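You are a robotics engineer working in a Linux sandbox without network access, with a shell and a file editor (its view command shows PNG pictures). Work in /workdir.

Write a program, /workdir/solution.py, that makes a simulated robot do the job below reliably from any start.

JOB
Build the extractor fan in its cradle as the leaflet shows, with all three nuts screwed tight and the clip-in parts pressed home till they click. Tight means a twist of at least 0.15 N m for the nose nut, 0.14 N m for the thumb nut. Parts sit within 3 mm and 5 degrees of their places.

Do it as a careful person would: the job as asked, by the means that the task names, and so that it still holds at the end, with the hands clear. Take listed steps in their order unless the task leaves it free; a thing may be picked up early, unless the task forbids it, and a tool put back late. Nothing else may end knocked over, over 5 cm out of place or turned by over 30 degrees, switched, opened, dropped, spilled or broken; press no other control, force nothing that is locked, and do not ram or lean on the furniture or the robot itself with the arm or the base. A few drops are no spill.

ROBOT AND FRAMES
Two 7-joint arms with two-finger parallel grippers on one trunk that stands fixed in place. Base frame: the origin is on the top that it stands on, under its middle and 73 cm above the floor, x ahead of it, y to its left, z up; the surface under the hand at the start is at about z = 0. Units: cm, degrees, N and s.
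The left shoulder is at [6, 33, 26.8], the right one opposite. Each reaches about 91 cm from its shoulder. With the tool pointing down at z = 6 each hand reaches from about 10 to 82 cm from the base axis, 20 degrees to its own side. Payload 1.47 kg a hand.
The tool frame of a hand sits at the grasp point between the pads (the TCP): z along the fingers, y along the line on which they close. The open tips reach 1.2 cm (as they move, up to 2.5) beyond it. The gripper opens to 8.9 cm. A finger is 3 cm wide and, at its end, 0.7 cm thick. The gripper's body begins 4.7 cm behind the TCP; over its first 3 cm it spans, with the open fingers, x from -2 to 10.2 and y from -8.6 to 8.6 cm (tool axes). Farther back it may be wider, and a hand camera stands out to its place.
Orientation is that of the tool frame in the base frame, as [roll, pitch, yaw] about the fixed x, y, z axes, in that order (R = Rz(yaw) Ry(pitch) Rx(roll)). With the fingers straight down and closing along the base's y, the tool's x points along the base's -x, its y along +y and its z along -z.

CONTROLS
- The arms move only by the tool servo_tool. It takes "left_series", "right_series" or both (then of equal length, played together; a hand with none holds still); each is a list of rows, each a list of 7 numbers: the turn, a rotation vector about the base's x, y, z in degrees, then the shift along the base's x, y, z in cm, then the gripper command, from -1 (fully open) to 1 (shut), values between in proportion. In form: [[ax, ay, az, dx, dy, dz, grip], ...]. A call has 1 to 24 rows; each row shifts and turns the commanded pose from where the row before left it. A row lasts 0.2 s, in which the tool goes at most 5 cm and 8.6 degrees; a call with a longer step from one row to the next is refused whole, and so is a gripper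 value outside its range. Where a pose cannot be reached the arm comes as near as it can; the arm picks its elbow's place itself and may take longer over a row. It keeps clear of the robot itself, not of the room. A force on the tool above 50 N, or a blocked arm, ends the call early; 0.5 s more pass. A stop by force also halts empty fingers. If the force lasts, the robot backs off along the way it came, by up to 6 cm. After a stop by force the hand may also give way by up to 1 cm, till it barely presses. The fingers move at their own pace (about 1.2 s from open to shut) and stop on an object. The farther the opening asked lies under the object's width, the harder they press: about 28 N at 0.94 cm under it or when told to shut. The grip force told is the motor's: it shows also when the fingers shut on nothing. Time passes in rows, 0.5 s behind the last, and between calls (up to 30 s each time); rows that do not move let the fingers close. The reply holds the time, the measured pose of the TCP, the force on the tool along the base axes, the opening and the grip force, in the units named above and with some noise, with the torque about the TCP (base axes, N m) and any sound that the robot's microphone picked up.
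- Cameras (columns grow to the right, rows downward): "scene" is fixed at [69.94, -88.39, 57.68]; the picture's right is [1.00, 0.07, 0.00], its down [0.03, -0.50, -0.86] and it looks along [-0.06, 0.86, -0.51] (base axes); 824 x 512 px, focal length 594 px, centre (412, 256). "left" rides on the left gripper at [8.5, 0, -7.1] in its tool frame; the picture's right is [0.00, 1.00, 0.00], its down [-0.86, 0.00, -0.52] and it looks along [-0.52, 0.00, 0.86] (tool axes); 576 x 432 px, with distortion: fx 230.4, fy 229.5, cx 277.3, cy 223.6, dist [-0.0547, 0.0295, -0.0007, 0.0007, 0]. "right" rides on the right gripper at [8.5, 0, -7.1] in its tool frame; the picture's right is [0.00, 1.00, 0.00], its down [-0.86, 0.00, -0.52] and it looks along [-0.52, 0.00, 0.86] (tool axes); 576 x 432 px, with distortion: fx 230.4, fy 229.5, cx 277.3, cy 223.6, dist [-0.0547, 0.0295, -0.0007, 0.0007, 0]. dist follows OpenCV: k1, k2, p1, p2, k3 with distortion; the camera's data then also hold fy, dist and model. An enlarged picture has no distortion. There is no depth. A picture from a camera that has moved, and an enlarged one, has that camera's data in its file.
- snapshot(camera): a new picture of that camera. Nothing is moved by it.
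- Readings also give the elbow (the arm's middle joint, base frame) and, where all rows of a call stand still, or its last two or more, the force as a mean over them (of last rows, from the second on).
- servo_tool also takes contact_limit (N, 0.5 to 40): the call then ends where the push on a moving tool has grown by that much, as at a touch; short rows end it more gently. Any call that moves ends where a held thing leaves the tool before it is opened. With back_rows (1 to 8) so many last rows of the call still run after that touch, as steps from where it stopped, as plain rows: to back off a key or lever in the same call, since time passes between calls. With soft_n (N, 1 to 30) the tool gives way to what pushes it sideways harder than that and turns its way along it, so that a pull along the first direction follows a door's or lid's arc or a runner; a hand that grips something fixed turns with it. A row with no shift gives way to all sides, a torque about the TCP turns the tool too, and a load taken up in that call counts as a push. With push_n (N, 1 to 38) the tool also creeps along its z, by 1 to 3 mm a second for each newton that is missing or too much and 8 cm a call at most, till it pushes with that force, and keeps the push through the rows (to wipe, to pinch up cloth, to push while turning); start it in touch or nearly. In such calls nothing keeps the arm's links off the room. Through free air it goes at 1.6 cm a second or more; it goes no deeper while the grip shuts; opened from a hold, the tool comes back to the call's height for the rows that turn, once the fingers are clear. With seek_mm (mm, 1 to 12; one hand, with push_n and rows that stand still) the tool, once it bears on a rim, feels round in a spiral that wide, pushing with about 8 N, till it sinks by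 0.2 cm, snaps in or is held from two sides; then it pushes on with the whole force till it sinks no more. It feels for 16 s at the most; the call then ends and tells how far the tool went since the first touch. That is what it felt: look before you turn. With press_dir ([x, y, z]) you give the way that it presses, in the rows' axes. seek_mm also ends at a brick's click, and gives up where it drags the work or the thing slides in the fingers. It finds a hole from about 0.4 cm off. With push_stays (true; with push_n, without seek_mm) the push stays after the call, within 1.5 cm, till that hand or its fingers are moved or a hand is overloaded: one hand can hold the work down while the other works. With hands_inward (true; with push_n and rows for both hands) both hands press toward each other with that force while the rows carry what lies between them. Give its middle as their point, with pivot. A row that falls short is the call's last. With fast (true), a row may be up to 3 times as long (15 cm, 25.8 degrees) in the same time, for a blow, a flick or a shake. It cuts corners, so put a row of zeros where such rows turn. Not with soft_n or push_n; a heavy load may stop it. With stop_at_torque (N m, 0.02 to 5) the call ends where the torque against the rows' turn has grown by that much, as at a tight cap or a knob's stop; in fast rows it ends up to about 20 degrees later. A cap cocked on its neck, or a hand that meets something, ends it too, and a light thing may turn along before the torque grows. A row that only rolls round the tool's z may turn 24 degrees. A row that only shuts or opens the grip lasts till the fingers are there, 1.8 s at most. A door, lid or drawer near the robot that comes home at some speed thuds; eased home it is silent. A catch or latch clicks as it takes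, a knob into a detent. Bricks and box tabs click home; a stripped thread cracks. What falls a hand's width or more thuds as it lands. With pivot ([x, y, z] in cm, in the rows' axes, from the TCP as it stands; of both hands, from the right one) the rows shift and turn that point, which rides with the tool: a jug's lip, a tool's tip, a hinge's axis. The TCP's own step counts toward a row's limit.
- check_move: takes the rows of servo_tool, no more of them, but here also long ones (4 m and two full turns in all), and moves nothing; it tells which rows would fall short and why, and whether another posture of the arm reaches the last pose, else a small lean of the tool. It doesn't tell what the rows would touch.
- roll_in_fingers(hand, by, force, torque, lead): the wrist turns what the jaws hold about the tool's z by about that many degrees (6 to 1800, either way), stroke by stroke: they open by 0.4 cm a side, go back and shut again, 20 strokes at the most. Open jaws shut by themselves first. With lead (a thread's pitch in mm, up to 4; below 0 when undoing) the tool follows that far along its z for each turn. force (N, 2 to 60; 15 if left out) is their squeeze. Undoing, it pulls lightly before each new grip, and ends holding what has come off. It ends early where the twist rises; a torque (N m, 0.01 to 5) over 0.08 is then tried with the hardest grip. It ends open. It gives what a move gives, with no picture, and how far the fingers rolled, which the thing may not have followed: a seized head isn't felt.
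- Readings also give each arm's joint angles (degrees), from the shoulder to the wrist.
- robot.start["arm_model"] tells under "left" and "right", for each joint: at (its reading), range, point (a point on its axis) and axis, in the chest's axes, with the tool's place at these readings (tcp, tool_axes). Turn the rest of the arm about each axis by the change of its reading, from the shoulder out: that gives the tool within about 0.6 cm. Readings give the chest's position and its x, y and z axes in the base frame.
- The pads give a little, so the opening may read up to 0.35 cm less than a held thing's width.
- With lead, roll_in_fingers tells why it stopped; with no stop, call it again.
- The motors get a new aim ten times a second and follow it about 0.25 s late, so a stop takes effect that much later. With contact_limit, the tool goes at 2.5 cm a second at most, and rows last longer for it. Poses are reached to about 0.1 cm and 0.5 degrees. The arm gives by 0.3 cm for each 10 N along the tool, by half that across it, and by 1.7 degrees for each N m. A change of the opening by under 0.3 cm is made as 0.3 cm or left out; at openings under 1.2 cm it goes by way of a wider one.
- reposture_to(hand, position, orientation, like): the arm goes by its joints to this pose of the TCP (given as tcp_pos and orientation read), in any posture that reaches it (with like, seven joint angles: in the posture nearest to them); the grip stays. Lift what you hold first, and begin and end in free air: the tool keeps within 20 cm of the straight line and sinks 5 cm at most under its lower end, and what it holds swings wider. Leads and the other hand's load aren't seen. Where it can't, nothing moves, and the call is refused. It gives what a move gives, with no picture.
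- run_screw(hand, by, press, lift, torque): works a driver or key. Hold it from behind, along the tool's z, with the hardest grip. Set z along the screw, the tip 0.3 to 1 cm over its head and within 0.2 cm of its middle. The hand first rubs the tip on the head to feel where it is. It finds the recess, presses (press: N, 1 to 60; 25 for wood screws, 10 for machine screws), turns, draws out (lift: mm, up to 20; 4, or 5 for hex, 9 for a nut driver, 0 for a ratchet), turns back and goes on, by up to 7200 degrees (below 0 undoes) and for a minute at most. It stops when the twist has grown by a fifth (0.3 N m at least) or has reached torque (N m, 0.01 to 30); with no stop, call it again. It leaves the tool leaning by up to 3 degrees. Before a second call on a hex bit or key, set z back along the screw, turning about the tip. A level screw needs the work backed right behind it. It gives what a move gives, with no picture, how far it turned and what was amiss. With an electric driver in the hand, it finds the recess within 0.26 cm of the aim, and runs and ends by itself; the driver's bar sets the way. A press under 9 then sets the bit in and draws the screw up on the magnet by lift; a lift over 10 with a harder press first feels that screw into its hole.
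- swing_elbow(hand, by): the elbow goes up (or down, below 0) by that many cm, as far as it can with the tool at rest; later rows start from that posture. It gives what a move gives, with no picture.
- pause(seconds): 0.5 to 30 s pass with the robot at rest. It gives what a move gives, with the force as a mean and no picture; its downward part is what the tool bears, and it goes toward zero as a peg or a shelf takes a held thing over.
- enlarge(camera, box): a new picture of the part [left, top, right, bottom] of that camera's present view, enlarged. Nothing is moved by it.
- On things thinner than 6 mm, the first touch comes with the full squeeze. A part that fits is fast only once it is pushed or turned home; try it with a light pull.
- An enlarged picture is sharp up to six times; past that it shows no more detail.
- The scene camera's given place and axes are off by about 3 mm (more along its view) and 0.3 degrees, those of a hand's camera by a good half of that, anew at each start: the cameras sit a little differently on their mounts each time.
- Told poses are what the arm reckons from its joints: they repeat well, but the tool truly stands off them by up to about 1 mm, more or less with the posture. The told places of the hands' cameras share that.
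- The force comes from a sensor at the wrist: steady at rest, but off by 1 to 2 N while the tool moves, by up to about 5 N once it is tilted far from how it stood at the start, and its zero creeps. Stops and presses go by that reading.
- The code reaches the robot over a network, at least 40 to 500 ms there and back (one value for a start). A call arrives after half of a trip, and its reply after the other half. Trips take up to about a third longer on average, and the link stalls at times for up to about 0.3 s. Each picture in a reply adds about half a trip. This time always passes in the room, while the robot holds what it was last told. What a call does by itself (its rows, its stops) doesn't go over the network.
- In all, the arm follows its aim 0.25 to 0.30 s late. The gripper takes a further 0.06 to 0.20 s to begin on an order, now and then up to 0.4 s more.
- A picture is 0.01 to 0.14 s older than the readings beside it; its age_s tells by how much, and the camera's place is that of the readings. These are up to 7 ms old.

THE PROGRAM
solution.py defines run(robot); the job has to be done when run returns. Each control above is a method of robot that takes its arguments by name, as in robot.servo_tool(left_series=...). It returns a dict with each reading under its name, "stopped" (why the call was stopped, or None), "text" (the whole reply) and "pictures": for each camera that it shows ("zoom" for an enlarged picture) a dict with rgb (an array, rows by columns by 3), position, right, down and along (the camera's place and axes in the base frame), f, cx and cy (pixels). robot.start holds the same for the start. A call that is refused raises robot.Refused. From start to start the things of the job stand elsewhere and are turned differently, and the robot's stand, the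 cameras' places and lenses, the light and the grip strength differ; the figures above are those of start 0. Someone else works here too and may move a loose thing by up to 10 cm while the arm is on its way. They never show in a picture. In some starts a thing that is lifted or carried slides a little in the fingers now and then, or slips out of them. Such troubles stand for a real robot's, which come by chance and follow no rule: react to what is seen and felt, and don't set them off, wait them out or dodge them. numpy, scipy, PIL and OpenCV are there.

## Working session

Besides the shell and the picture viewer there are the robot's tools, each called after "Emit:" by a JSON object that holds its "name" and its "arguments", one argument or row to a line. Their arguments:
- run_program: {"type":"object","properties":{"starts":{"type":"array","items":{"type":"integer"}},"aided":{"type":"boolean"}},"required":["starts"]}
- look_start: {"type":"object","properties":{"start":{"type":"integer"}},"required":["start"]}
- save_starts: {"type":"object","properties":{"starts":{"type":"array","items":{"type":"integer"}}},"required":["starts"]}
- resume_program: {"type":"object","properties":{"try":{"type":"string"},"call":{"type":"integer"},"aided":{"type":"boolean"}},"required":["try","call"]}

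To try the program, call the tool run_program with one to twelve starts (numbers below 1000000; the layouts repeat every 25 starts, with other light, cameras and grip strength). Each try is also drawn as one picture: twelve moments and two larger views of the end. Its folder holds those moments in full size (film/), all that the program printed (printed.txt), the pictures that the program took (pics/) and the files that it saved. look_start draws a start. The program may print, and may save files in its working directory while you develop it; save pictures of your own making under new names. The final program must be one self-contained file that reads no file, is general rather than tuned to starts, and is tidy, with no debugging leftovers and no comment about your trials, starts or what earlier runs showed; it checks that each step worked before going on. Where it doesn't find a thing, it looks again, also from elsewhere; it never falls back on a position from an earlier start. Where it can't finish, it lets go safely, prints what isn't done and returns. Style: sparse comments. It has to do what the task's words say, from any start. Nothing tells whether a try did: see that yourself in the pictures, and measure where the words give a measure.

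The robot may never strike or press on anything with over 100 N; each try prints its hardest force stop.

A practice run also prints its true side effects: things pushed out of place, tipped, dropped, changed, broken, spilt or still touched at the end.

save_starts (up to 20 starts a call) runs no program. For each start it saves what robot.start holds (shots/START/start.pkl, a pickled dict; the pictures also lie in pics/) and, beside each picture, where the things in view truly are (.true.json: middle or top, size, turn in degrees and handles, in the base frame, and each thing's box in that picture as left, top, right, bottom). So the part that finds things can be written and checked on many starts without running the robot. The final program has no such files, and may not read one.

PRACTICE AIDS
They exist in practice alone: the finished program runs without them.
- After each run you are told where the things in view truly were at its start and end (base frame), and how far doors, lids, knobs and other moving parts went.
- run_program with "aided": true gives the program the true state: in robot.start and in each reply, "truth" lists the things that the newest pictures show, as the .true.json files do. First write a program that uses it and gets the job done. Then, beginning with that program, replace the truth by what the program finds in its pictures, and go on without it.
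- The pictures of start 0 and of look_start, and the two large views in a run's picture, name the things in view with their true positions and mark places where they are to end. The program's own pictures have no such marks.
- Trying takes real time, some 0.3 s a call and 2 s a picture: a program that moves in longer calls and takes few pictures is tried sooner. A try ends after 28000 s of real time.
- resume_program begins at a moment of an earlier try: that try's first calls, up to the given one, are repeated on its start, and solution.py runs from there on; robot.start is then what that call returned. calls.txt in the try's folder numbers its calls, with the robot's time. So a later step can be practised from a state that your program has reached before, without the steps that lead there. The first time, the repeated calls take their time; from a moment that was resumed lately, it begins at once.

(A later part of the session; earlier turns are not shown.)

```bash
cd /workdir && cat src/e_arm.py src/f_job.py
```

```text
# ---------------------------------------------------------------- the arms

class Trouble(Exception):
    """A step didn't go as expected; the job looks again and tries anew."""


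class Link:
    """The robot, its latest readings, and a count of the clicks that it has heard."""

    def __init__(self, robot):
        self.robot, self.reply, self.clicks = robot, robot.start, 0

    def call(self, name, **arguments):
        try:
            self.reply = {**self.reply, **getattr(self.robot, name)(**arguments)}
        except self.robot.Refused as reason:
            raise Trouble(f'{name} was refused: {reason}') from None
        heard = [line for line in self.reply['text'].splitlines() if line.startswith('heard')]
        self.clicks += any('snap' in line or 'click' in line for line in heard)
        note_call(name, arguments, self.reply, heard)  # dev
        return self.reply


def tip_reach(gap):
    return np.sqrt(5.5 ** 2 - (gap / 2 - 0.93) ** 2) - 3.03


def fingers(gap):
    g, tip = gap / 2, tip_reach(gap)
    return Blocks.spanning((-1.55, 1.55, g, g + 0.65, tip - 3.9, tip), (-0.8, 0.8, g, g + 1.15, tip - 3.9, tip - 1.3),
                           (-1.55, 1.55, g, g + 1.6, tip - 5.3, tip - 3.9),
                           (-1.5, 1.5, g, g + 3.4, tip - 8, tip - 5.3)).around(0, 180)


PALM = Blocks.spanning((-2.3, 2.3, -5.5, 5.5, -8, -4.5), (-4.2, 4.2, -5.5, 5.5, -18, -7.5), (-8, -4, -4, 4, -16, -8.6),
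                       (2, 11.2, -3.2, 3.2, -11, -5.1), (-5.5, 5.5, -5.5, 5.5, -30, -18))
STILL = np.zeros(6)


class Arm:
    def __init__(self, link, side):
        self.link, self.side, self.sign = link, side, 1 if side == 'left' else -1
        start = link.robot.start
        model, chest = start['arm_model'][side], np.array(start['chest position'])
        self.home, self.axes = np.array(model['at']), unit(np.array(model['axis']))
        self.pivots = np.array(model['point']) + chest
        self.zero = Pose(model['tcp'] + chest, Rotation.from_matrix(np.transpose(model['tool_axes'])).as_matrix())
        self.shoulder = self.pivots[0]
        self.offset, self.skew = np.zeros(3), Pose()
        self.lens = View(start['pictures'][side])
        self.mount = self.pose.inv() * self.lens.cam
        self.command, self.solved = -1.0, {}
        self.held = self.grasp = None

    def read(self, key):
        return np.array(self.link.reply[f'{self.side}_{key}'], float)

    @property
    def pose(self):
        R = Rotation.from_euler('xyz', self.read('orientation'), degrees=True).as_matrix()
        return Pose(self.read('tcp_pos') + self.offset, R)

    @property
    def gap(self):
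        return float(self.read('finger_gap'))

    @property
    def holds(self):
        return abs(self.gap + 0.1 - self.grasp.width) < 0.35

    @property
    def carried(self):
        """The pose of the part in the jaws."""
        return self.pose * self.grasp.hold.inv()

    def forward(self, q):
        """The tool's pose, and each joint's place and axis."""
        R, p, pivots, axes = EYE, 0, [], []
        for pivot, axis, spin in zip(self.pivots, self.axes,
                                     Rotation.from_rotvec(self.axes * np.radians(q - self.home)[:, None]).as_matrix()):
            pivots.append(R @ pivot + p)
            axes.append(R @ axis)
            R = R @ spin
            p = pivots[-1] - R @ pivot
        return Pose(p, R) * self.zero, np.array(pivots), np.array(axes)

    def solve(self, pose):
        """Joint angles with the elbow straight up, or None where the pose is not within easy reach."""
        key = np.round(np.r_[pose.p, 20 * pose.R.ravel()], 1).tobytes()
        if key not in self.solved:
            self.solved[key] = self._solve(pose)
        return self.solved[key]

    def _solve(self, pose):
        wrist = pose([0, 0, -24.5]) - self.shoulder
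        if length(wrist) > 73:
            return None
        bearing = -self.sign * np.degrees(np.arctan2(wrist[1], wrist[0]))
        q = np.array([bearing, 15, 0, 95, 0, 70, wrap(bearing - 180 + self.sign * Pose(R=pose.R @ DOWN).yaw)])
        free = [0, 1, 3, 4, 5, 6]
        for _ in range(16):
            now, pivots, axes = self.forward(q)
            error = now.step_to(pose) / [30, 30, 30, 1, 1, 1]
            if np.abs(error).max() < 1e-3:
                q[6] = wrap(q[6])
                easy = 34 < q[3] < 167 and abs(q[4]) < 110 and 15 < q[5] < 160 and abs(q[6]) < 150 and abs(q[1]) < 100
                return q if easy else None
            J = np.c_[np.cross(axes, now.p - pivots) / 30, axes].T[:, free]
            step = np.degrees(np.linalg.solve(J.T @ J + 1e-3 * np.eye(6), J.T @ error))
            q[free] += step * min(1, 25 / np.abs(step).max())
        return None

    def forearm(self, q):
        elbow, wrist = self.forward(q)[1][3:5]
        along = unit(wrist - elbow)
        across = unit(np.cross(along, Z))
        return Blocks((elbow + wrist) / 2, [length(wrist - elbow) / 2 + 5, 6, 6], [along, across, np.cross(along, across)])

    def servo(self, rows, **options):
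        """Plays rows of (turn, shift); tells whether they ran to their end."""
        rows = [[float(v) for v in row] + [self.command] for row in rows]
        for i in range(0, len(rows), 24):
            if self.link.call('servo_tool', **{f'{self.side}_series': rows[i:i + 24]}, **options)['stopped']:
                return False
        return True

    def move(self, pose, step=3.0, **options):
        shift, rotation = pose.p - self.pose.p, np.degrees(turn_between(self.pose.R, pose.R))
        n = int(np.ceil(max(length(shift) / step, length(rotation) / 7, 1e-6)))
        return self.servo([np.r_[rotation, shift] / n] * n, **options)

    def shift(self, by, step=3.0, **options):
        return self.move(self.pose.shifted(by), step, **options)

    def withdraw(self, pose):
        """Backs out of a contact, which the robot may take for a loss of what it held and stop at."""
        any(self.move(pose, 1.5) for _ in range(3))

    def settle(self, pose):
        for _ in range(5):
            error = self.pose.step_to(pose)
            if length(error[:2]) < 0.035 and abs(error[2]) < 0.08 and np.degrees(length(error[3:])) < 0.3:
                return
            self.move(pose, contact_limit=8)

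    def swing(self, pose):
        """Goes by the joints, which also puts the elbow up again."""
        angles = Rotation.from_matrix(pose.R).as_euler('xyz', degrees=True)
        try:
            return not self.link.call('reposture_to', hand=self.side, position=(pose.p - self.offset).tolist(),
                                      orientation=angles.tolist(), like=self.solve(pose).tolist())['stopped']
        except Trouble:
            note('refused', show(pose), sys.exc_info()[1])  # dev
            return self.move(pose)

    def set_gap(self, gap):
        self.command = float(np.clip(1 - gap / 4.44, -1, 1))
        self.servo([STILL])

    def look(self, points, margin=0.5):
        """An enlarged picture that holds these points."""
        self.lens.cam, size = self.pose * self.mount, self.lens.size
        points = np.atleast_2d(points)
        uv = self.lens.project(points)
        pad = margin * self.lens.f[0] / max(self.lens.cam.local(points)[:, 2].min(), 5)
        low, high = np.clip(uv.min(0) - pad, 0, size), np.clip(uv.max(0) + pad, 0, size)
        half = size / 2 * np.clip(((high - low) / size).max(), 1 / 6, 1)
        middle = np.clip((low + high) / 2, half, size - half)
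        frame = [int(round(v)) for v in np.r_[middle - half, middle + half]]
        picture = self.link.call('enlarge', camera=self.side, box=frame)['pictures']['zoom']
        view = View(picture, (fingers(self.gap) + PALM[:1]).at(self.pose))
        view.cam = (view.cam * self.skew).shifted(self.offset)
        return view

    def viewpoints(self, target, eye):
        """Tool poses that put the camera at the eye with the target in free view, the most upright first."""
        sight, poses = unit(target - eye), []
        for yaw, slant in product(range(0, 360, 20), (12, 25)):
            y = unit(np.cross(sight, turn(Z, yaw) @ X))
            z = turn(y, slant) @ sight
            R = np.c_[np.cross(y, z), y, z]
            cost = angle(z, -Z) + slant + 12 * abs(y[0]) + 0.06 * abs(wrap(yaw))
            poses.append((cost, Pose(eye - R @ self.mount.p, R)))
        return [pose for _, pose in sorted(poses, key=lambda c: c[0])]


# ---------------------------------------------------------------- getting about and looking

def square(middle, hx, hy):
    return middle + CORNERS[::2] * [hx, hy, 0]


class Worker:
    def __init__(self, robot):
        self.link, self.bench = Link(robot), Bench()
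        self.arms = [Arm(self.link, side) for side in ('left', 'right')]

    def other(self, arm):
        return self.arms[arm is self.arms[0]]

    def arms_for(self, point):
        return sorted(self.arms, key=lambda arm: length(point - arm.shoulder))

    def hand(self, arm):
        """The hand with what it holds, in the tool's frame."""
        blocks = fingers(arm.gap) + PALM
        return blocks + arm.held.kind.body.at(arm.grasp.hold.inv()) if arm.held else blocks

    def reachable(self, arm, pose, height):
        """The pose raised to a height, and drawn toward the shoulder as far as that needs."""
        inward = unit((arm.shoulder - pose.p) * [1, 1, 0])
        raised = (pose.shifted(max(height - pose.p[2], 0) * Z + k * inward) for k in range(0, 14, 2))
        return next((p for p in raised if arm.solve(p) is not None), None)

    def travel(self, arm, goal):
        """From free air to free air, as low as the way allows."""
        if goal is None or arm.solve(goal) is None:
            raise Trouble(f'the {arm.side} arm does not reach that far')
        obstacles, hand, now = self.bench.obstacles(arm.held), self.hand(arm), arm.pose

        def room(poses):
            return min(hand.at(pose).clearance(obstacles, 3.0) for pose in poses)

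        def line(a, b):
            return [a.nudged(a.step_to(b) * k) for k in np.linspace(0, 1, 8)]
        joints, enough = arm.read('joint angles'), min(2.5, room([now, goal])) * 0.7 - 0.05
        if length(goal.p - now.p) < 15 and np.abs(joints - arm.solve(goal)).max() < 35 and abs(joints[2]) < 12 and \
                room(line(now, goal)) >= enough:
            arrived = arm.move(goal)
        else:
            for height in (0, 12, 16, 20, 24, 28, 33, 38):
                a = now if now.p[2] >= height else self.reachable(arm, now, height) or now.shifted((height - now.p[2]) * Z)
                b = goal if goal.p[2] > height - 0.5 else self.reachable(arm, goal, height) or goal
                first = joints if a is now or arm.solve(a) is None else arm.solve(a)
                if room(arm.forward(q)[0] for q in np.linspace(first, arm.solve(b), 20)) > 2.5:
                    break
            over = self.reachable(arm, goal, goal.p[2] + 5) or goal
            descent = [pose for pose in (over, goal) if pose.p[2] < b.p[2] - 0.1]
            arrived = (a is now or arm.move(a)) and arm.swing(b) and all(map(arm.move, descent))
        if not arrived:
            raise Trouble(f'the {arm.side} arm was stopped on its way')

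    def park(self, arm):
        rest = Pose([34, 50 * arm.sign, 34], turn(Z, 130 * arm.sign) @ DOWN)
        if length(arm.pose.p - rest.p) > 3:
            self.travel(arm, rest)

    def go(self, arm, goal):
        self.park(self.other(arm))
        self.travel(arm, goal)

    def view_from(self, eye, points, arms=None, margin=0.5):
        target = np.atleast_2d(points).mean(0)
        obstacles = self.bench.obstacles()
        for nearer in (0, 0.15, 0.3):
            for arm in arms or self.arms_for(target):
                for pose in arm.viewpoints(target, eye + nearer * (arm.shoulder - eye) * [1, 1, 0]):
                    q = arm.solve(pose)
                    if q is not None and (self.hand(arm).at(pose) + arm.forearm(q)).clearance(obstacles, 3) > 2.5:
                        self.go(arm, pose)
                        return arm.look(points, margin)
        raise Trouble('no place to look from')

    def find_station(self):
        """Finds the housing, and sets each hand's camera and reckoning by it."""
        bench, views = self.bench, [View(self.link.robot.start['pictures'][arm.side]) for arm in self.arms]
        pose, match = bench.find_housing(views)
        for arm, yaw in product(self.arms, (90, 180)):
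            if match < 0.5:
                arm.swing(Pose([45, 12 * arm.sign, 36], turn(Z, yaw * arm.sign) @ DOWN))
                pose, match = bench.find_housing([View(self.link.call('snapshot', camera=arm.side)['pictures'][arm.side])])
        if match < 0.5:
            raise Trouble('the housing is not to be seen')
        bench.housing.pose, bench.mat.pose = pose, pose * MAT_UNDER_HOUSING
        found = []
        for arm in self.arms:
            views = []
            for yaw, lean, distance in ((45, 0, 30), (110, 0, 19.5), (160, 15, 30), (270, -10, 30)):
                R = turn(Z, arm.sign * yaw) @ turn(Y, lean) @ DOWN
                eye = pose([-2.5, 0, 0]) - distance * R @ turn(Y, -20) @ Z
                self.go(arm, self.reachable(arm, Pose(eye - R @ arm.mount.p, R), 0))
                views.append(arm.look(pose(square(-2.5 * X, 10.5, 8))))
            seen, arm.skew = fit_camera(pose, views, Blocks())
            if fit(HOUSING.shape, seen, views, [0.08], belief(0.01, 0.01))[1] < 0.6:
                raise Trouble('the pictures of the housing disagree')
            found.append(seen)
        pose = found[0].nudged(found[0].step_to(found[1]) / 2)
        bench.housing.pose = Pose(pose.p, turn(Z, pose.yaw))
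        bench.mat.pose = bench.housing.pose * MAT_UNDER_HOUSING
        for arm, seen in zip(self.arms, found):
            arm.offset = pose.p - seen.p

    def scan(self, middle, turned=0):
        """Two pictures of a patch of the bench, from different sides."""
        ways = [turn(Z, turned) @ [k * 10, k * 4, 0] + 35 * Z for k in (1, -1)]
        return [self.view_from(middle + way, square(middle, 12.5, 17), margin=0) for way in ways]

    def cells(self):
        return [self.bench.mat.pose([x, y, 0]) for x, y in ((-13, -31), (10, -31), (10, 0), (-13, 0), (-13, 31), (10, 31))]
```

```bash
cd /workdir && cat src/g_plan.py src/h_hand.py
```

```text
# ---------------------------------------------------------------- grasps and places

class Grasp:
    """hold: the tool's pose in the part's frame. slack: how far each jaw stands off the part before and after."""

    def __init__(self, hold, width, slack=0.5):
        self.hold, self.width, self.slack = hold, width, slack

    @property
    def opening(self):
        return self.width + 2 * self.slack


def grasp_at(tip, y, z, width):
    return Grasp(Pose(tip - z * tip_reach(width), np.c_[np.cross(y, z), y, z]), width)


def closings(kind, up):
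    """The handles, each with a nearly level direction for the jaws and its width that way."""
    for handle, axes in kind.handles:
        ways = [sign * EYE[i] for i in axes for sign in (1, -1)]
        if kind.round:
            level = unit(np.cross(up + 1e-6 * X, Z))
            ways = [way for way in ways if way[2]] + [turn(Z, a) @ level for a in range(0, 360, 20)]
        yield from ((handle, way, 2 * handle.half[0] @ way ** 2) for way in ways if abs(way @ up) < 0.5)


def fitting_grasps(kind):
    narrowest = min(width for _, _, width in closings(kind, Z))
    return [grasp_at(handle.mid[0] * [1, 1, 0] + kind.tips * Z, y, -Z, width)
            for handle, y, width in closings(kind, Z) if width < narrowest + 1]


@lru_cache(None)
def moving_grasps(kind, up, new_up):
    """Grasps that take a part lying with one side up and can put it down with another side up, the best first."""
    ups, found = unit(np.array([up, new_up])), []
    floors = (kind.body.corners @ ups.T).min(0) + 0.17
    for handle, y, width in closings(kind, ups[0]):
        a = X if abs(y[2]) > 0.5 else Z
        b = np.cross(y, a)
        ha, hb = handle.half[0] @ a ** 2, 0.4 if kind.round and a is Z else handle.half[0] @ b ** 2
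        u, v = np.mgrid[-0.9:0.91:0.2, -0.9:0.91:0.2].reshape(2, -1, 1)
        face = handle.mid[0] + u * ha * a + v * hb * b
        for tilt in range(-55, 56, 5):
            z = turn(y, tilt) @ unit((ups[0] @ y) * y - ups[0])
            x = np.cross(y, z)
            if (ups @ x).min() < -0.6 or (ups @ z).max() > -0.55 or abs(ups[1] @ y) > 0.3:
                continue
            edge = np.abs(ups @ x) * 1.55 + np.abs(ups @ y) * (width / 2 + 1.2)
            for shift, back in product((0, -0.5, 0.5, -1, 1), (0, 0.3, 0.7)):
                start = handle.mid[0] + shift * x
                depth = min(((ups @ start - edge - floors) / -(ups @ z)).min(), ((face - start) @ z).max(), 1.2) - back
                pad = (np.abs((face - start) @ x) < 1.5) & ((face - start) @ z < depth)
                area = pad.mean() * 4 * ha * hb
                if area > 0.5:
                    lean = sum(angle(z, -way) for way in ups) + 15 * max(0, -(ups @ x).min())
                    cost = lean + 40 / min(area, 4) + 12 * abs(shift) + 10 * back + 3 * width
                    found.append((cost, grasp_at(start + depth * z, y, z, width)))
    return [grasp for _, grasp in sorted(found, key=lambda f: f[0])]


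def rest_side(kind, up):
    """The side that is up when the part has settled from this lean."""
    if kind.round and abs(up[2]) < 0.7:
        return unit(up * [1, 1, 0])
    return np.where(np.abs(up) == np.abs(up).max(), np.sign(up), 0)


def key(v):
    return tuple(np.round(v, 2) + 0.0)


class Planner:
    def __init__(self, bench, arms):
        self.bench, self.arms = bench, arms
        self.margin = 0.2
        self.taken = Blocks.spanning((-13, 8, -8, 8, 0, 5.3), *[span(1, 1, 0, 6.3, x, y) for x, y in STUDS]).at(bench.housing.pose)

    def scene(self, *without):
        return self.bench.obstacles(*without) + self.bench.bodies(*without).grown(self.margin)

    def hover(self, arm, tool):
        """A pose behind this one, from which the part can be looked at and approached."""
        poses = (tool.shifted(-back * tool.R[:, 2]) for back in (7, 5, 3.5))
        return next((pose for pose in poses if arm.solve(pose) is not None), None)

    def workable(self, arm, kind, pose, grasp, scene, slacks=(0.6, 0.3)):
        """The grasp with as much slack as there is room for, or None where the arm cannot hold the part so."""
        tool = pose * grasp.hold
        if length(tool([0, 0, -24.5]) - arm.shoulder) > 73 or PALM.at(tool).clearance(scene) < 0.5:
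            return None
        for slack in slacks:
            jaws = fingers(grasp.width + 2 * slack)
            if (jaws + fingers(grasp.width)).at(tool).clearance(scene) > 0.05 and \
                    (jaws + PALM).at(grasp.hold).clearance(kind.body) > 0.05:
                q = arm.solve(tool)
                if q is not None and self.hover(arm, tool) and arm.forearm(q).clearance(scene) > 1:
                    return Grasp(grasp.hold, grasp.width, slack)
                return None
        return None

    def seatings(self, arm, thing, seat, grasp):
        """The turns about its axis at which this arm can put the part on its seat, the handiest first."""
        scene, place, found = self.bench.obstacles(thing), self.bench.base(seat).pose * seat.pose, []
        for yaw in range(0, 360, 30 if seat.kind.round else seat.kind.spin):
            turned = Pose(R=turn(Z, yaw))
            if self.workable(arm, seat.kind, place * turned, grasp, scene, [0.25]):
                found.append((abs(arm.solve(place * turned * grasp.hold)[6]), turned))
        return [turned for _, turned in sorted(found, key=lambda f: f[0])]

    def picks(self, kind, pose, grasps, scene):
        arms = sorted(self.arms, key=lambda arm: length(pose.p - arm.shoulder))
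        for slack, grasp, arm in product((0.6, 0.3), grasps, arms):
            if roomy := self.workable(arm, kind, pose, grasp, scene, [slack]):
                yield arm, roomy

    def onward(self, thing, pose, seat, scene):
        """Picks that bring the part nearer its seat, each with the side that is up after it; None for the seat itself."""
        kind, up = thing.kind, pose.R[2]
        if up[2] > 0.997:
            for arm, grasp in self.picks(kind, pose, fitting_grasps(kind), scene):
                if self.seatings(arm, thing, seat, grasp):
                    yield arm, grasp, None
        else:
            # A long part on its side is too long to be taken by its ends, so it is stood on one of them first.
            for side in [Y, -Y, X, -X] if up[2] < -0.5 else [Y, -Y] if kind in (SLAT, COVER) and abs(up[0]) > 0.7 else [Z]:
                grasps = moving_grasps(kind, key(up), key(side))[:150]
                yield from ((arm, grasp, side) for arm, grasp in self.picks(kind, pose, grasps, scene))

    def spots(self, thing):
        """Bare places on the mat, the roomy and near ones first."""
        bench, size = self.bench, min(thing.kind.radius, 2 if thing.kind is MOTOR else 99)
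        grid = bench.mat.pose(np.mgrid[-14:14.1:1.0, -40:40.1:1.0, 0:1].reshape(3, -1).T)
        others = bench.bodies(thing) + self.taken
        room = np.minimum(others.distance(grid).min(1), others.distance(grid + 5.8 * Z).min(1)) - size
        room[length(grid - next((t.middle for t in bench.things if t.kind is FRAME and t.pose), 0)) < 9] = -9
        cost = 0.12 * length(grid - thing.middle) + 0.15 * np.abs(grid[:, 0] - 48) - np.minimum(room, 7)
        cost[(room < 0.5 - 0.3 * size) | (bench.off_mat(grid).max(1) > -min(size + 1.5, 8.5))] = np.inf
        for _ in range(25):
            i = cost.argmin()
            if cost[i] == np.inf:
                return
            yield grid[i]
            cost[length(grid - grid[i]) < 5] = np.inf

    def places(self, arm, thing, grasp, side):
        """Poses on the mat, with that side up, at which this arm can put the part down."""
        kind, scene = thing.kind, self.scene(thing) + self.taken
        bodies = self.bench.bodies(thing) + self.taken
        level = turn(unit(np.cross(side + 1e-6 * X, Z)), angle(side, Z))
        now = Pose(R=thing.pose.R @ level.T).yaw
        for spot in self.spots(thing):
            for yaw in sorted(range(-180, 180, 30), key=abs):
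                pose = self.bench.lowered(kind, centred(kind, spot, turn(Z, now + yaw) @ level))
                if kind.body.at(pose).clearance(bodies) > 1 and self.workable(arm, kind, pose, grasp, scene, [0.6]):
                    yield pose

    def relocations(self, thing, scene):
        up = thing.pose.R[2]
        side = rest_side(thing.kind, up)
        grasps = moving_grasps(thing.kind, key(up), key(side))[:400]
        return ((arm, grasp, side) for arm, grasp in self.picks(thing.kind, thing.pose, grasps, scene))

    def hemmed_in(self, thing):
        """Whether the finished fan would keep the hands from this part."""
        return thing.body.clearance(self.taken, 12) < 12 and not any(self.relocations(thing, self.scene(thing) + self.taken))

    def aside(self, thing, away_from):
        for arm, grasp, side in islice(self.relocations(thing, self.scene(thing)), 4):
            for place in self.places(arm, thing, grasp, side):
                if thing.kind.body.at(place).clearance(away_from, 9) > 7:
                    return thing, arm, grasp, place
        return None

    def next_move(self, thing, seat):
        """(part, arm, grasp, place); a place of None is the seat. The part may be a neighbour that is in the way."""
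        for self.margin in (0.25, 0.05):
            scene = self.scene(thing)
            for picks in (self.onward(thing, thing.pose, seat, scene), self.relocations(thing, scene)):
                for arm, grasp, side in islice(picks, 6):
                    if side is None:
                        return thing, arm, grasp, None
                    for place in islice(self.places(arm, thing, grasp, side), 40):
                        if any(self.onward(thing, place, seat, scene)):
                            return thing, arm, grasp, place
            near = [t for t in self.bench.things if t.loose and t.pose and t is not thing]
            for other in sorted(near, key=lambda t: t.body.clearance(thing.body, 9))[:3]:
                if other.body.clearance(thing.body, 9) < 6 and any(self.relocations(thing, self.scene(thing, other))):
                    if move := self.aside(other, thing.body):
                        return move
        return None


# ---------------------------------------------------------------- finding, taking and putting down

class Handler(Worker):
    def __init__(self, robot):
        super().__init__(robot)
        self.planner = None

    def side_views(self, middle, radius, way):
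        for yaw in (20, 200):
            eye = middle + (1 + radius / 10) * (16 * Z + 12 * turn(Z, yaw) @ way)
            yield self.view_from(eye, middle + CORNERS * radius * [1, 1, 0.5], margin=1)

    def locate(self, views):
        """Checks the loose parts that these pictures cover, and looks in them for those that are missing."""
        bench = self.bench
        loose = [thing for thing in bench.things if thing.loose]
        for thing in loose:
            if thing.pose and (near := nearest(views, thing.middle)):
                if bench.refit(thing, thing.pose, near)[1] < 0.45:
                    thing.forget()
        for thing in loose:
            if not thing.pose:
                pose, score = bench.search(thing, views, thing.kind.rests)
                if 0.3 < score < 0.62:
                    close = list(self.side_views(pose(thing.kind.middle), thing.kind.radius + 2, Y))
                    pose, score = bench.search(thing, close, thing.kind.rests)
                thing.pose = pose if score > 0.55 else None
                note('found', thing.kind.name, round(score, 2), pose and show(pose))  # dev

    def survey(self, turned=0):
        views = [view for cell in self.cells() for view in self.scan(cell, turned)]
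        self.locate(views)
        if not turned:
            self.bench.find_clutter(views)

    def find_missing(self):
        """Looks where missing parts were last seen, then all over the bench and from other sides."""
        def missing():
            return [thing for thing in self.bench.things if not thing.pose]
        for thing in missing():
            if thing.last_seen is not None and not thing.pose:
                self.locate(self.scan(thing.last_seen * [1, 1, 0] + MAT_HEIGHT * Z, 60))
        for turned in (0, 90):
            if missing():
                self.survey(turned)

    def confirm(self, thing, views):
        """Brings a loose part's pose up to date from new pictures; tells whether it lay as believed."""
        pose, match = self.bench.refit(thing, thing.pose, views)
        note('  confirm', thing.kind.name, round(match, 2), show(pose), np.round(thing.pose.step_to(pose)[:3], 2))  # dev
        if match < 0.45:
            thing.forget()
            raise Trouble(f'the {thing.kind.name} is not where it was')
        if thing.views and not thing.flat:
            both, match = self.bench.refit(thing, thing.pose, thing.views + views, (0.2, 0.12, 0.08))
            pose = both if match > 0.6 else pose
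        same = length(pose(thing.kind.middle) - thing.middle) < 0.5 and angle(pose.R[2], thing.pose.R[2]) < 8
        thing.pose = pose
        if thing.kind in MARKED:
            end = sum(marked_end(thing.kind, pose, view, self.bench.bodies(thing)) for view in views)
            note('  top', end)  # dev
            if end < 0:
                thing.flip()
            thing.top_known |= end != 0
            return same and end >= 0
        if thing.kind is SLAT and pose.R[2, 2] < -0.1:
            thing.flip()
        return same

    def inspect(self, thing):
        """A closer look at a part that leans, or whose top is not yet known."""
        axis, views = thing.pose.R[:, 2], []
        if thing.flat and (thing.top_known or thing.kind not in MARKED) or thing.views:
            return
        way = unit(axis * [1, 1, 0]) if abs(axis[2]) < 0.7 else Y
        for view in self.side_views(thing.middle, thing.kind.radius, way):
            views.append(view)
        self.confirm(thing, views)
        thing.views = views

    def check_grip(self, arm):
        if not arm.holds:
            raise Trouble(f'the {arm.held.kind.name} is not between the jaws')

    def take(self, arm, thing, grasp):
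        """From just behind the grasp pose: closes in, shuts the jaws, and notes how the part then sits in them."""
        tool = thing.pose * grasp.hold
        arm.move(tool.shifted(-2.5 * tool.R[:, 2]), contact_limit=8)
        if not arm.move(tool, 0.5, contact_limit=5):
            if length(arm.pose.p - tool.p) > 0.35:
                arm.shift(-4 * tool.R[:, 2])
                thing.forget()
                raise Trouble(f'the jaws met something on their way to the {thing.kind.name}')
            arm.shift(0.1 * Z)
        elif length(arm.pose.p - tool.p) > 0.12:
            arm.move(tool, contact_limit=5)
        arm.set_gap(0)
        hold, y = thing.pose.inv() * arm.pose, grasp.hold.R[:, 1]
        hold = hold.nudged(np.r_[y * (y @ (grasp.hold.p - hold.p)), np.cross(hold.R[:, 1], y)])
        arm.held, arm.grasp, thing.views = thing, Grasp(hold, grasp.width, grasp.slack), []
        note('  took', thing.kind.name, arm.side, round(arm.gap, 2), round(grasp.width, 2))  # dev
        self.check_grip(arm)

    def pick(self, arm, thing, grasp):
        arm.set_gap(grasp.opening)
        self.go(arm, self.planner.hover(arm, thing.pose * grasp.hold))
        if not self.confirm(thing, [arm.look(thing.body.corners, 1.0)]):
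            return False
        self.take(arm, thing, grasp)
        hand, others = self.hand(arm), self.bench.bodies(thing)
        way = max((Z, -arm.pose.R[:, 2]), key=lambda way: min(
            hand.at(arm.pose.shifted(k * way)).clearance(others, 0.1) for k in (1, 2.5, 4)))
        arm.shift(4 * way, 1.0, contact_limit=12)
        self.check_grip(arm)
        return True

    def check_hold(self, arm, view):
        """Fits the held part in a picture of its own hand: as it was taken, or as having slid down in the jaws."""
        self.check_grip(arm)
        thing, tool = arm.held, arm.pose
        shape, believed, axes = thing.kind.shape, tool * arm.grasp.hold.inv(), tool.R.T
        lever = tool([0, 0, 1.8]) - believed.p
        pose, match = fit(shape, slide(shape, believed, [view], 0.25, plane=axes[:2] * [[1], [0.6]]), [view], (0.15, 0.1, 0.06),
                          belief([0.15, 0.1, 0.01], [0.5, 0.5, 0.7], tool.R, lever), anchor=believed)
        slid = []
        for spin in np.outer([0, -0.15, 0.15, -0.35, 0.35] if match < 0.6 else [0], axes[1]):
            start = believed.nudged(np.r_[np.cross(lever, spin) - 0.5 * Z, spin])
            slid.append(fit(shape, slide(shape, start, [view], 0.9, plane=np.array([0.15 * axes[1], Z])), [view], (0.3, 0.2, 0.15, 0.1, 0.06),
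                            belief([0.02, 0.1, 0.5], [1.5, 5, 1], tool.R, lever)))
        other, better = max(slid, key=lambda f: f[1])
        step = believed.step_to(other)
        note('  hold', round(match, 2), held_step(believed, pose, tool), '| slid', round(better, 2), held_step(believed, other, tool))  # dev
        if better > match + 0.08 and (abs(step[2]) > 0.25 or np.degrees(length(step[3:])) * thing.kind.radius > 8):
            pose, match = other, better
        keep(view, 'hold', thing.kind, pose)  # dev
        if match > 0.35:
            arm.grasp.hold = pose.inv() * tool
        thing.pose = arm.carried

    def let_go(self, arm, slack):
        thing = arm.held
        thing.pose = arm.carried
        arm.set_gap(arm.grasp.width + 2 * slack)
        arm.held = None
        arm.withdraw(self.planner.hover(arm, arm.pose) or arm.pose.shifted(-4 * arm.pose.R[:, 2]))
        return thing

    def put_down(self, arm, place):
        thing, planned = arm.held, place * arm.grasp.hold
        self.go(arm, self.reachable(arm, planned, planned.p[2] + 3) or planned)
        self.check_hold(arm, arm.look(arm.carried(thing.kind.body.corners)))
        tool = place * arm.grasp.hold
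        if arm.solve(tool) is None or PALM.at(tool).clearance(self.bench.obstacles(thing)) < 0.2:
            tool = planned
        if not arm.move(tool.shifted(0.6 * Z), contact_limit=5) and arm.pose.p[2] > tool.p[2] + 1:
            self.planner.taken += thing.kind.body.at(place)
            arm.shift(5 * Z)
            raise Trouble('the spot is not bare')
        arm.move(tool.shifted(-0.6 * Z), 0.15, contact_limit=3)
        note('  down', np.round(arm.pose.p - tool.p, 2))  # dev
        self.let_go(arm, 0.6)
        thing.pose = self.bench.levelled(thing.kind, thing.pose) or thing.pose
        self.confirm(thing, [arm.look(thing.body.corners, 1.0)])

    def put_down_anyhow(self, arm):
        thing = arm.held
        thing.pose = arm.carried
        for side in (Z, rest_side(thing.kind, thing.pose.R[2])):
            for place in self.planner.places(arm, thing, arm.grasp, side):
                return self.put_down(arm, place)
        upright = turn(Z, 150 * arm.sign) @ DOWN @ arm.grasp.hold.R.T
        return self.put_down(arm, self.bench.lowered(thing.kind, centred(thing.kind, next(self.planner.spots(thing)), upright)))

    def shift_part(self, thing, arm, grasp, place):
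        if self.pick(arm, thing, grasp):
            self.put_down(arm, place)
```

```bash
cd /workdir && cat src/i_build.py src/z_dev.txt build.sh && cat dev/off.py dev/sub.py && ls
```

```text
# ---------------------------------------------------------------- putting together

class Builder(Handler):
    def __init__(self, robot):
        super().__init__(robot)
        self.todo = list(SEATS)

    def sight_base(self, seat, views, pose=None, depth=0.1):
        """Where this hand sees the part that bears the seat."""
        base = self.bench.base(seat)
        seen, match = fit(base.kind.shape, pose or base.pose, views, (0.3, 0.2, 0.12, 0.08, 0.06),
                          belief([0.15, 0.15, depth], [0.15, 0.15, 0.4]), self.bench.bodies(base))
        note('  base', round(match, 2), np.round((seen * seat.pose).p - (base.pose * seat.pose).p, 2), np.round(np.degrees(base.pose.step_to(seen)[3:]), 2))  # dev
        keep(views[-1], 'base', base.kind, seen, self.bench.bodies(base))  # dev
        return seen if match > 0.35 else pose or base.pose

    def insert(self, arm, seat, turned):
        """Brings the held part past the mouth of its seat, and gives its place as this hand sees it."""
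        thing, base, offset = arm.held, self.bench.base(seat), seat.pose * turned

        def tool(height):
            return (seen * offset).shifted(height * Z) * arm.grasp.hold

        def height():
            return arm.pose.p[2] - tool(0).p[2]

        def inside():
            return height() < seat.entry - (0.14 if seat.fix == 'click' else 0.35) or self.link.clicks > clicks

        def close_up():
            points = np.r_[arm.carried(thing.kind.body.corners), (seen * offset)(thing.kind.body.corners)]
            return arm.look(points, 1.0)
        seen, clicks = base.pose, self.link.clicks
        self.go(arm, self.reachable(arm, tool(seat.clear + 1.5), 0) or tool(seat.clear + 0.5))
        view = close_up()
        self.check_hold(arm, view)
        wide = arm.look(base.body.corners)
        seen = self.sight_base(seat, [wide, view])
        if PALM.at(tool(0)).clearance(self.bench.obstacles(thing)) < 0.2 or arm.solve(tool(0)) is None or \
                fingers(arm.gap).at(tool(0)).clearance(self.bench.bodies(thing)) < -0.15:
            raise Trouble(f'the {thing.kind.name} has slid too far in the jaws')
        arm.move(tool(seat.clear + 0.4), contact_limit=10)
        for attempt in range(5):
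            if not arm.move(tool(seat.entry + 0.25), 0.5, contact_limit=6) and height() > seat.entry + 0.5:
                break
            arm.settle(tool(seat.entry + 0.25))
            arm.shift(-(seat.entry + 0.4) * Z, 0.15, contact_limit=4)
            note('  lowered', round(height(), 2), 'of', seat.entry, np.round((arm.pose.p - tool(0).p)[:2], 2))  # dev
            self.check_grip(arm)
            touch = height()
            if not inside() and seat.fix == 'click':
                self.push(arm, 1.0, 10)
                note('  firmer', round(height(), 2), np.round((arm.pose.p - tool(0).p)[:2], 2))  # dev
            if not inside() and attempt:
                arm.servo([STILL] * 2, push_n=10, seek_mm=1 + attempt)
                note('  sought', round(height(), 2), np.round((arm.pose.p - tool(0).p)[:2], 2), self.link.reply['stopped'])  # dev
            if inside():
                return seen * offset
            # On the rim the part's height is known, so a picture gives the sideways error alone.
            arm.grasp.hold = arm.grasp.hold.shifted(np.clip(touch - seat.entry, -0.3, 0.3) * Z)
            arm.shift(0.3 * Z)
            view = close_up()
            self.check_hold(arm, view)
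            seen = self.sight_base(seat, [view], seen, 0.01)
        arm.move(tool(seat.clear + 1.5))
        raise Trouble(f'the {thing.kind.name} does not go in')

    def push(self, arm, depth, force):
        arm.shift(-depth * Z, 0.1, contact_limit=force)
        note('  pushed', force, np.round(arm.pose.p, 2), arm.read('ft_force'))  # dev

    def press(self, arm, thing, along, hardest):
        """Presses a part home with the fingertips, that far along its y from its middle."""
        gap = 2.0 if thing.kind is HOOD else 0.0
        spot = thing.middle + along * thing.pose.R[:, 1]
        tool = Pose([*spot[:2], thing.body.corners[:, 2].max() + tip_reach(gap)], arm.pose.R)
        arm.set_gap(gap)
        arm.move(tool.shifted(1.2 * Z), contact_limit=10)
        arm.move(tool.shifted(0.1 * Z), 0.3, contact_limit=5)
        arm.shift(-2.35 * Z, 0.1, **({} if hardest else {'contact_limit': 38}))
        note('  pressed', np.round(arm.pose.p - tool.p, 2), arm.read('ft_force'), self.link.reply['stopped'])  # dev
        arm.withdraw(tool.shifted(6 * Z))

    def screw(self, arm, place):
        """Runs a nut down in long strokes, then tightens it with the hardest grip."""
        height, lowest = arm.pose.p[2] - 0.05, (place * arm.grasp.hold).p[2]
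        arm.shift(-0.1 * Z)
        for _ in range(22):
            rows = int((arm.sign * arm.read('joint angles')[6] + 120) // 20)
            free = arm.servo([[0, 0, -20, 0, 0, -PITCH / 18]] * rows, stop_at_torque=0.1)
            note('  stroke', rows, np.round(arm.carried.p - place.p, 2), arm.read('ft_force'), arm.read('wrist_torque'))  # dev
            self.check_grip(arm)
            if free:
                height = max(height - rows * PITCH / 18, lowest - 0.05)
            else:
                reply = self.link.call('roll_in_fingers', hand=arm.side, by=180, force=15, torque=TIGHT, lead=10 * PITCH)
                note('  roll', np.round(arm.carried.p - place.p, 2), reply['stopped'])  # dev
                if 'torque asked' in (reply['stopped'] or ''):
                    return
            arm.set_gap(arm.grasp.width + 0.8)
            arm.servo([[0, 0, 24, 0, 0, 0]] * int((120 - arm.sign * arm.read('joint angles')[6]) // 24))
            arm.settle(Pose([*place.p[:2], height], turn(Z, Pose(R=arm.pose.R @ DOWN).yaw) @ DOWN))
            arm.set_gap(0)
        raise Trouble(f'the {arm.held.kind.name} does not get tight')

    def verify(self, arm, thing, proud):
        """Checks in a picture that the part stands at its place, no more than that much too high."""
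        view = arm.look(thing.body.corners, 1.0)
        pose, match = fit(thing.kind.shape, thing.pose, [view], (0.4, 0.25, 0.15, 0.08), belief([0.05, 0.05, 0.4], [2, 2, 2]),
                          self.bench.bodies(thing))
        error = thing.pose.step_to(pose)
        note('  verify', round(match, 2), np.round(error[:3], 2), np.round(np.degrees(error[3:]), 1))  # dev
        keep(view, 'verify', thing.kind, pose, self.bench.bodies(thing))  # dev
        if match < 0.5:
            thing.forget()
        elif length(error[:2]) > 0.3 or error[2] > proud or pose.tilt > 5:
            thing.pose = pose
        else:
            return
        raise Trouble(f'the {thing.kind.name} does not sit in its place')

    def fasten(self, arm, seat, turned):
        clicks = self.link.clicks
        place = self.insert(arm, seat, turned)
        if seat.fix == 'screw':
            self.screw(arm, place)
        else:
            self.push(arm, 1.9, 26 if seat.fix == 'click' else 8)
        thing = self.let_go(arm, 0.25)
        thing.pose = place
        if seat.fix != 'click':
            self.verify(arm, thing, 0.25)
        for attempt, along in enumerate((0, 0, 4, -4) if thing.kind in (SLAT, COVER) else (0, 0, 0)):
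            if seat.fix == 'click' and self.link.clicks == clicks:
                self.verify(arm, thing, seat.entry - 0.1)
                self.press(arm, thing, along, attempt > 0)
        if seat.fix == 'click' and self.link.clicks == clicks:
            raise Trouble(f'the {thing.kind.name} has not clicked')
        if seat.fix == 'click': self.verify(arm, thing, 0.25)  # dev
        thing.loose = False

    def mount(self, seat):
        for _ in range(10):
            things = [t for t in self.bench.things if t.kind is seat.kind and t.loose and t.pose]
            if not things:
                raise Trouble(f'the {seat.kind.name} is not to be seen')
            thing = min(things, key=lambda t: t.pose.tilt // 10 * 100 + t.middle[0] * (-1 if seat.pose.p[0] > 6 else 1))
            self.inspect(thing)
            move = self.planner.next_move(thing, seat)
            if not move:
                raise Trouble(f'no hand gets at the {seat.kind.name}')
            part, arm, grasp, place = move
            note(f"t={self.link.reply['time_s']:.0f}", part.kind.name, arm.side, 'slack', grasp.slack, 'lean', round(angle((part.pose * grasp.hold).R[:, 2], -Z)), '->', show(place) if isinstance(place, Pose) else place)  # dev
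            if place is not None:
                self.shift_part(*move)
                continue
            turned = self.planner.seatings(arm, thing, seat, grasp)[0]
            if self.pick(arm, thing, grasp):
                return self.fasten(arm, seat, turned)
        raise Trouble(f'the {seat.kind.name} cannot be brought to its seat')

    def empty_hands(self):
        for arm in self.arms:
            if arm.held:
                arm.set_gap(0)
                if arm.holds:
                    self.put_down_anyhow(arm)
                else:
                    self.let_go(arm, 0.6).forget()

    def build(self):
        if not self.planner:
            self.find_station()
            self.planner = Planner(self.bench, self.arms)
            self.survey()
        while self.todo:
            checkpoint(self)  # dev
            seat = self.todo[0]
            for attempt in range(6):
                try:
                    self.empty_hands()
                    self.find_missing()
                    if seat.kind is COVER:
                        self.clear_surroundings()
                    self.mount(seat)
                    break
                except Trouble as trouble:
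                    note('TROUBLE', trouble)  # dev
                    if attempt == 5:
                        raise
            self.todo.pop(0)

    def clear_surroundings(self):
        """Moves aside what the fan would shield from the hands once it is taller."""
        for thing in self.bench.things:
            if thing.loose and thing.pose and thing.kind not in (COVER, FRAME) and self.planner.hemmed_in(thing):
                if move := self.planner.aside(thing, self.planner.taken):
                    self.shift_part(*move)

    def finish(self):
        for _ in range(3):
            try:
                self.empty_hands()
                return [self.park(arm) for arm in self.arms]
            except Trouble as trouble:
                print(f'While letting go: {trouble}.')


def run(robot):
    builder = Builder(robot)
    builder = resumed(builder)  # dev
    try:
        builder.build()
    except Trouble as trouble:
        print(f'Stopped: {trouble}. Not fitted:', ', '.join(seat.kind.name for seat in builder.todo))
    finally:
        builder.finish()


# ---- dev hooks
import pickle, time, sys, os, json
np.set_printoptions(precision=2, suppress=True, linewidth=170)
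CFG = json.load(open('/workdir/dev/cfg.json')) if os.path.exists('/workdir/dev/cfg.json') else {}
def show(p): return f"{np.round(p.p,2)} {np.round(Rotation.from_matrix(p.R).as_euler('xyz',degrees=True),1)}"
LOG = open('log.txt', 'w'); CALLS = [0]; KEPT = [0]
def note(*a, level=1):
    if level <= 1: print(*a, file=LOG, flush=True)
def note_call(name, arguments, reply, heard):
    CALLS[0] += 1
    s = reply.get('stopped')
    if s and name != 'enlarge' and 'as much as was asked' not in s and 'amount asked' not in s: note('    stopped:', name, s[:130])
    if heard: note('   ', heard)
def held_step(a, b, tool):
    g = a.local(tool([0, 0, 1.8]))
    return f"{np.round((b(g)-a(g))@tool.R,2)} {np.round(np.degrees(turn_between(a.R,b.R))@tool.R,1)}"
def keep(view, what, kind, pose, others=Blocks()):
    im = view.image.astype(np.uint8)[:, :, ::-1].copy()
    P, N, d, _, w = view.edges(kind.shape, pose, 0.08, others)
    for p, ww in zip(view.project(P), w):
        cv2.circle(im, (int(round(p[0]*16)), int(round(p[1]*16))), 20, (0, 255, 0) if ww > 0.4 else (0, 0, 255), -1, cv2.LINE_AA, 4)
    KEPT[0] += 1; cv2.imwrite(f'k{KEPT[0]:03d}_{what}_{kind.name.split()[-1]}.jpg', im, [1, 80])
    LOG.write(f'  [k{KEPT[0]}]\n') if CFG.get('marks') else 0
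def pack(v): return dict(rgb=v.image.astype(np.uint8), position=v.cam.p, right=v.cam.R[:,0], down=v.cam.R[:,1], along=v.cam.R[:,2], f=v.f[0], fy=v.f[1], cx=v.centre[0]+.5, cy=v.centre[1]+.5, hand=(v.hand.mid, v.hand.half, v.hand.axes))
def checkpoint(b):
    P = lambda p: p and (p.p, p.R)
    B = lambda k: (k.mid, k.half, k.axes)
    start = b.link.robot.start
    state = dict(n=SEATS.index(b.todo[0]), calls=CALLS[0], housing=P(b.bench.housing.pose), clutter=B(b.bench.clutter),
                 things=[(P(t.pose), t.loose, t.top_known) for t in b.bench.things],
                 arms=[(a.offset, P(a.skew), a.command) for a in b.arms],
                 start=FIRST[0] or {k: v for k, v in start.items()})
    pickle.dump(state, open(f"ck{state['n']:02d}.pkl", 'wb'))
    note(f"== step {state['n']} {b.todo[0].kind.name} call {CALLS[0]} t={b.link.reply['time_s']:.0f}")
    if state['n'] >= CFG.get('stop', 99): raise Trouble('dev stop')
FIRST = [None]
_Builder = Builder
def Builder(robot):
    return _Builder(robot) if robot.start['time_s'] < 1 else robot
def resumed(b):
    if isinstance(b, _Builder):
        if 'only' in CFG: b.todo = [SEATS[i] for i in CFG['only']]
        return b
    robot = b; state = pickle.load(open(CFG['resume'], 'rb'))
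    class Proxy:
        start = state['start']
        def __getattr__(self, k): return getattr(robot, k)
    b = _Builder(Proxy()); FIRST[0] = state['start']; CALLS[0] = state['calls']
    b.link.reply = {**state['start'], **robot.start}
    b.link.call('pause', seconds=0.5)
    b.bench.housing.pose = Pose(*state['housing']); b.bench.mat.pose = b.bench.housing.pose * MAT_UNDER_HOUSING
    b.bench.clutter = Blocks(*state['clutter'])
    for t, (p, loose, top) in zip(b.bench.things, state['things']): t.pose, t.loose, t.top_known = p and Pose(*p), loose, top
    for a, (o, s, c) in zip(b.arms, state['arms']): a.offset, a.skew, a.command = o, Pose(*s), c
    b.planner = Planner(b.bench, b.arms); b.todo = [SEATS[i] for i in CFG.get('only', range(len(SEATS))) if i >= state['n']]
    return b
#!/bin/bash
# build.sh [extra dev files]: dev build; build.sh final: clean build
cd /workdir
if [ "$1" = final ]; then cat src/[a-y]_*.py | grep -v '  # dev$' > solution.py; else cat src/[a-y]_*.py src/z_dev.txt "$@" > solution.py; fi
python3 -m py_compile solution.py && wc -l solution.py
import os; os.makedirs('/tmp/w',exist_ok=True); os.chdir('/tmp/w')
exec(open('/workdir/solution.py').read())
def from_ck(path):
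    state=pickle.load(open('/workdir/runs/'+path,'rb'))
    class Fake: start=state['start']
    b=_Builder(Fake())
    b.bench.housing.pose = Pose(*state['housing']); b.bench.mat.pose = b.bench.housing.pose * MAT_UNDER_HOUSING
    b.bench.clutter = Blocks(*state['clutter'])
    for t, (p, loose, top) in zip(b.bench.things, state['things']): t.pose, t.loose, t.top_known = p and Pose(*p), loose, top
    for a, (o, s, c) in zip(b.arms, state['arms']): a.offset, a.skew, a.command = o, Pose(*s), c
    b.planner = Planner(b.bench, b.arms); b.todo = SEATS[state['n']:]
    return b
def rpy(p,e): return Pose(p,Rotation.from_euler('xyz',e,degrees=True).as_matrix())
def thing_of(b,kind): return next(t for t in b.bench.things if t.kind is kind and t.loose)
def pic(run,n,b=None,arm=None):
    import json; from PIL import Image
    d=json.load(open(f'/workdir/runs/{run}/pics/{n:03d}_zoom.json')); d['rgb']=np.array(Image.open(f'/workdir/runs/{run}/pics/{n:03d}_zoom.png').convert('RGB'))
    return d
def sub(f,a,b):
    f='/workdir/src/'+f if '/' not in f else f
    s=open(f).read(); assert s.count(a)==1,(f,a,s.count(a)); open(f,'w').write(s.replace(a,b))
def cut(f,a,b,new):
    """replace from the start of a up to the start of b (b None: end of file)"""
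    f='/workdir/src/'+f if '/' not in f else f
    s=open(f).read(); assert s.count(a)==1,(f,a,s.count(a)); i=s.index(a); j=s.index(b,i+1) if b else len(s)
    open(f,'w').write(s[:i]+new+s[j:])
__pycache__
build.sh
dev
pics
runs
shots
show_truth.py
solution.py
src
start0
```

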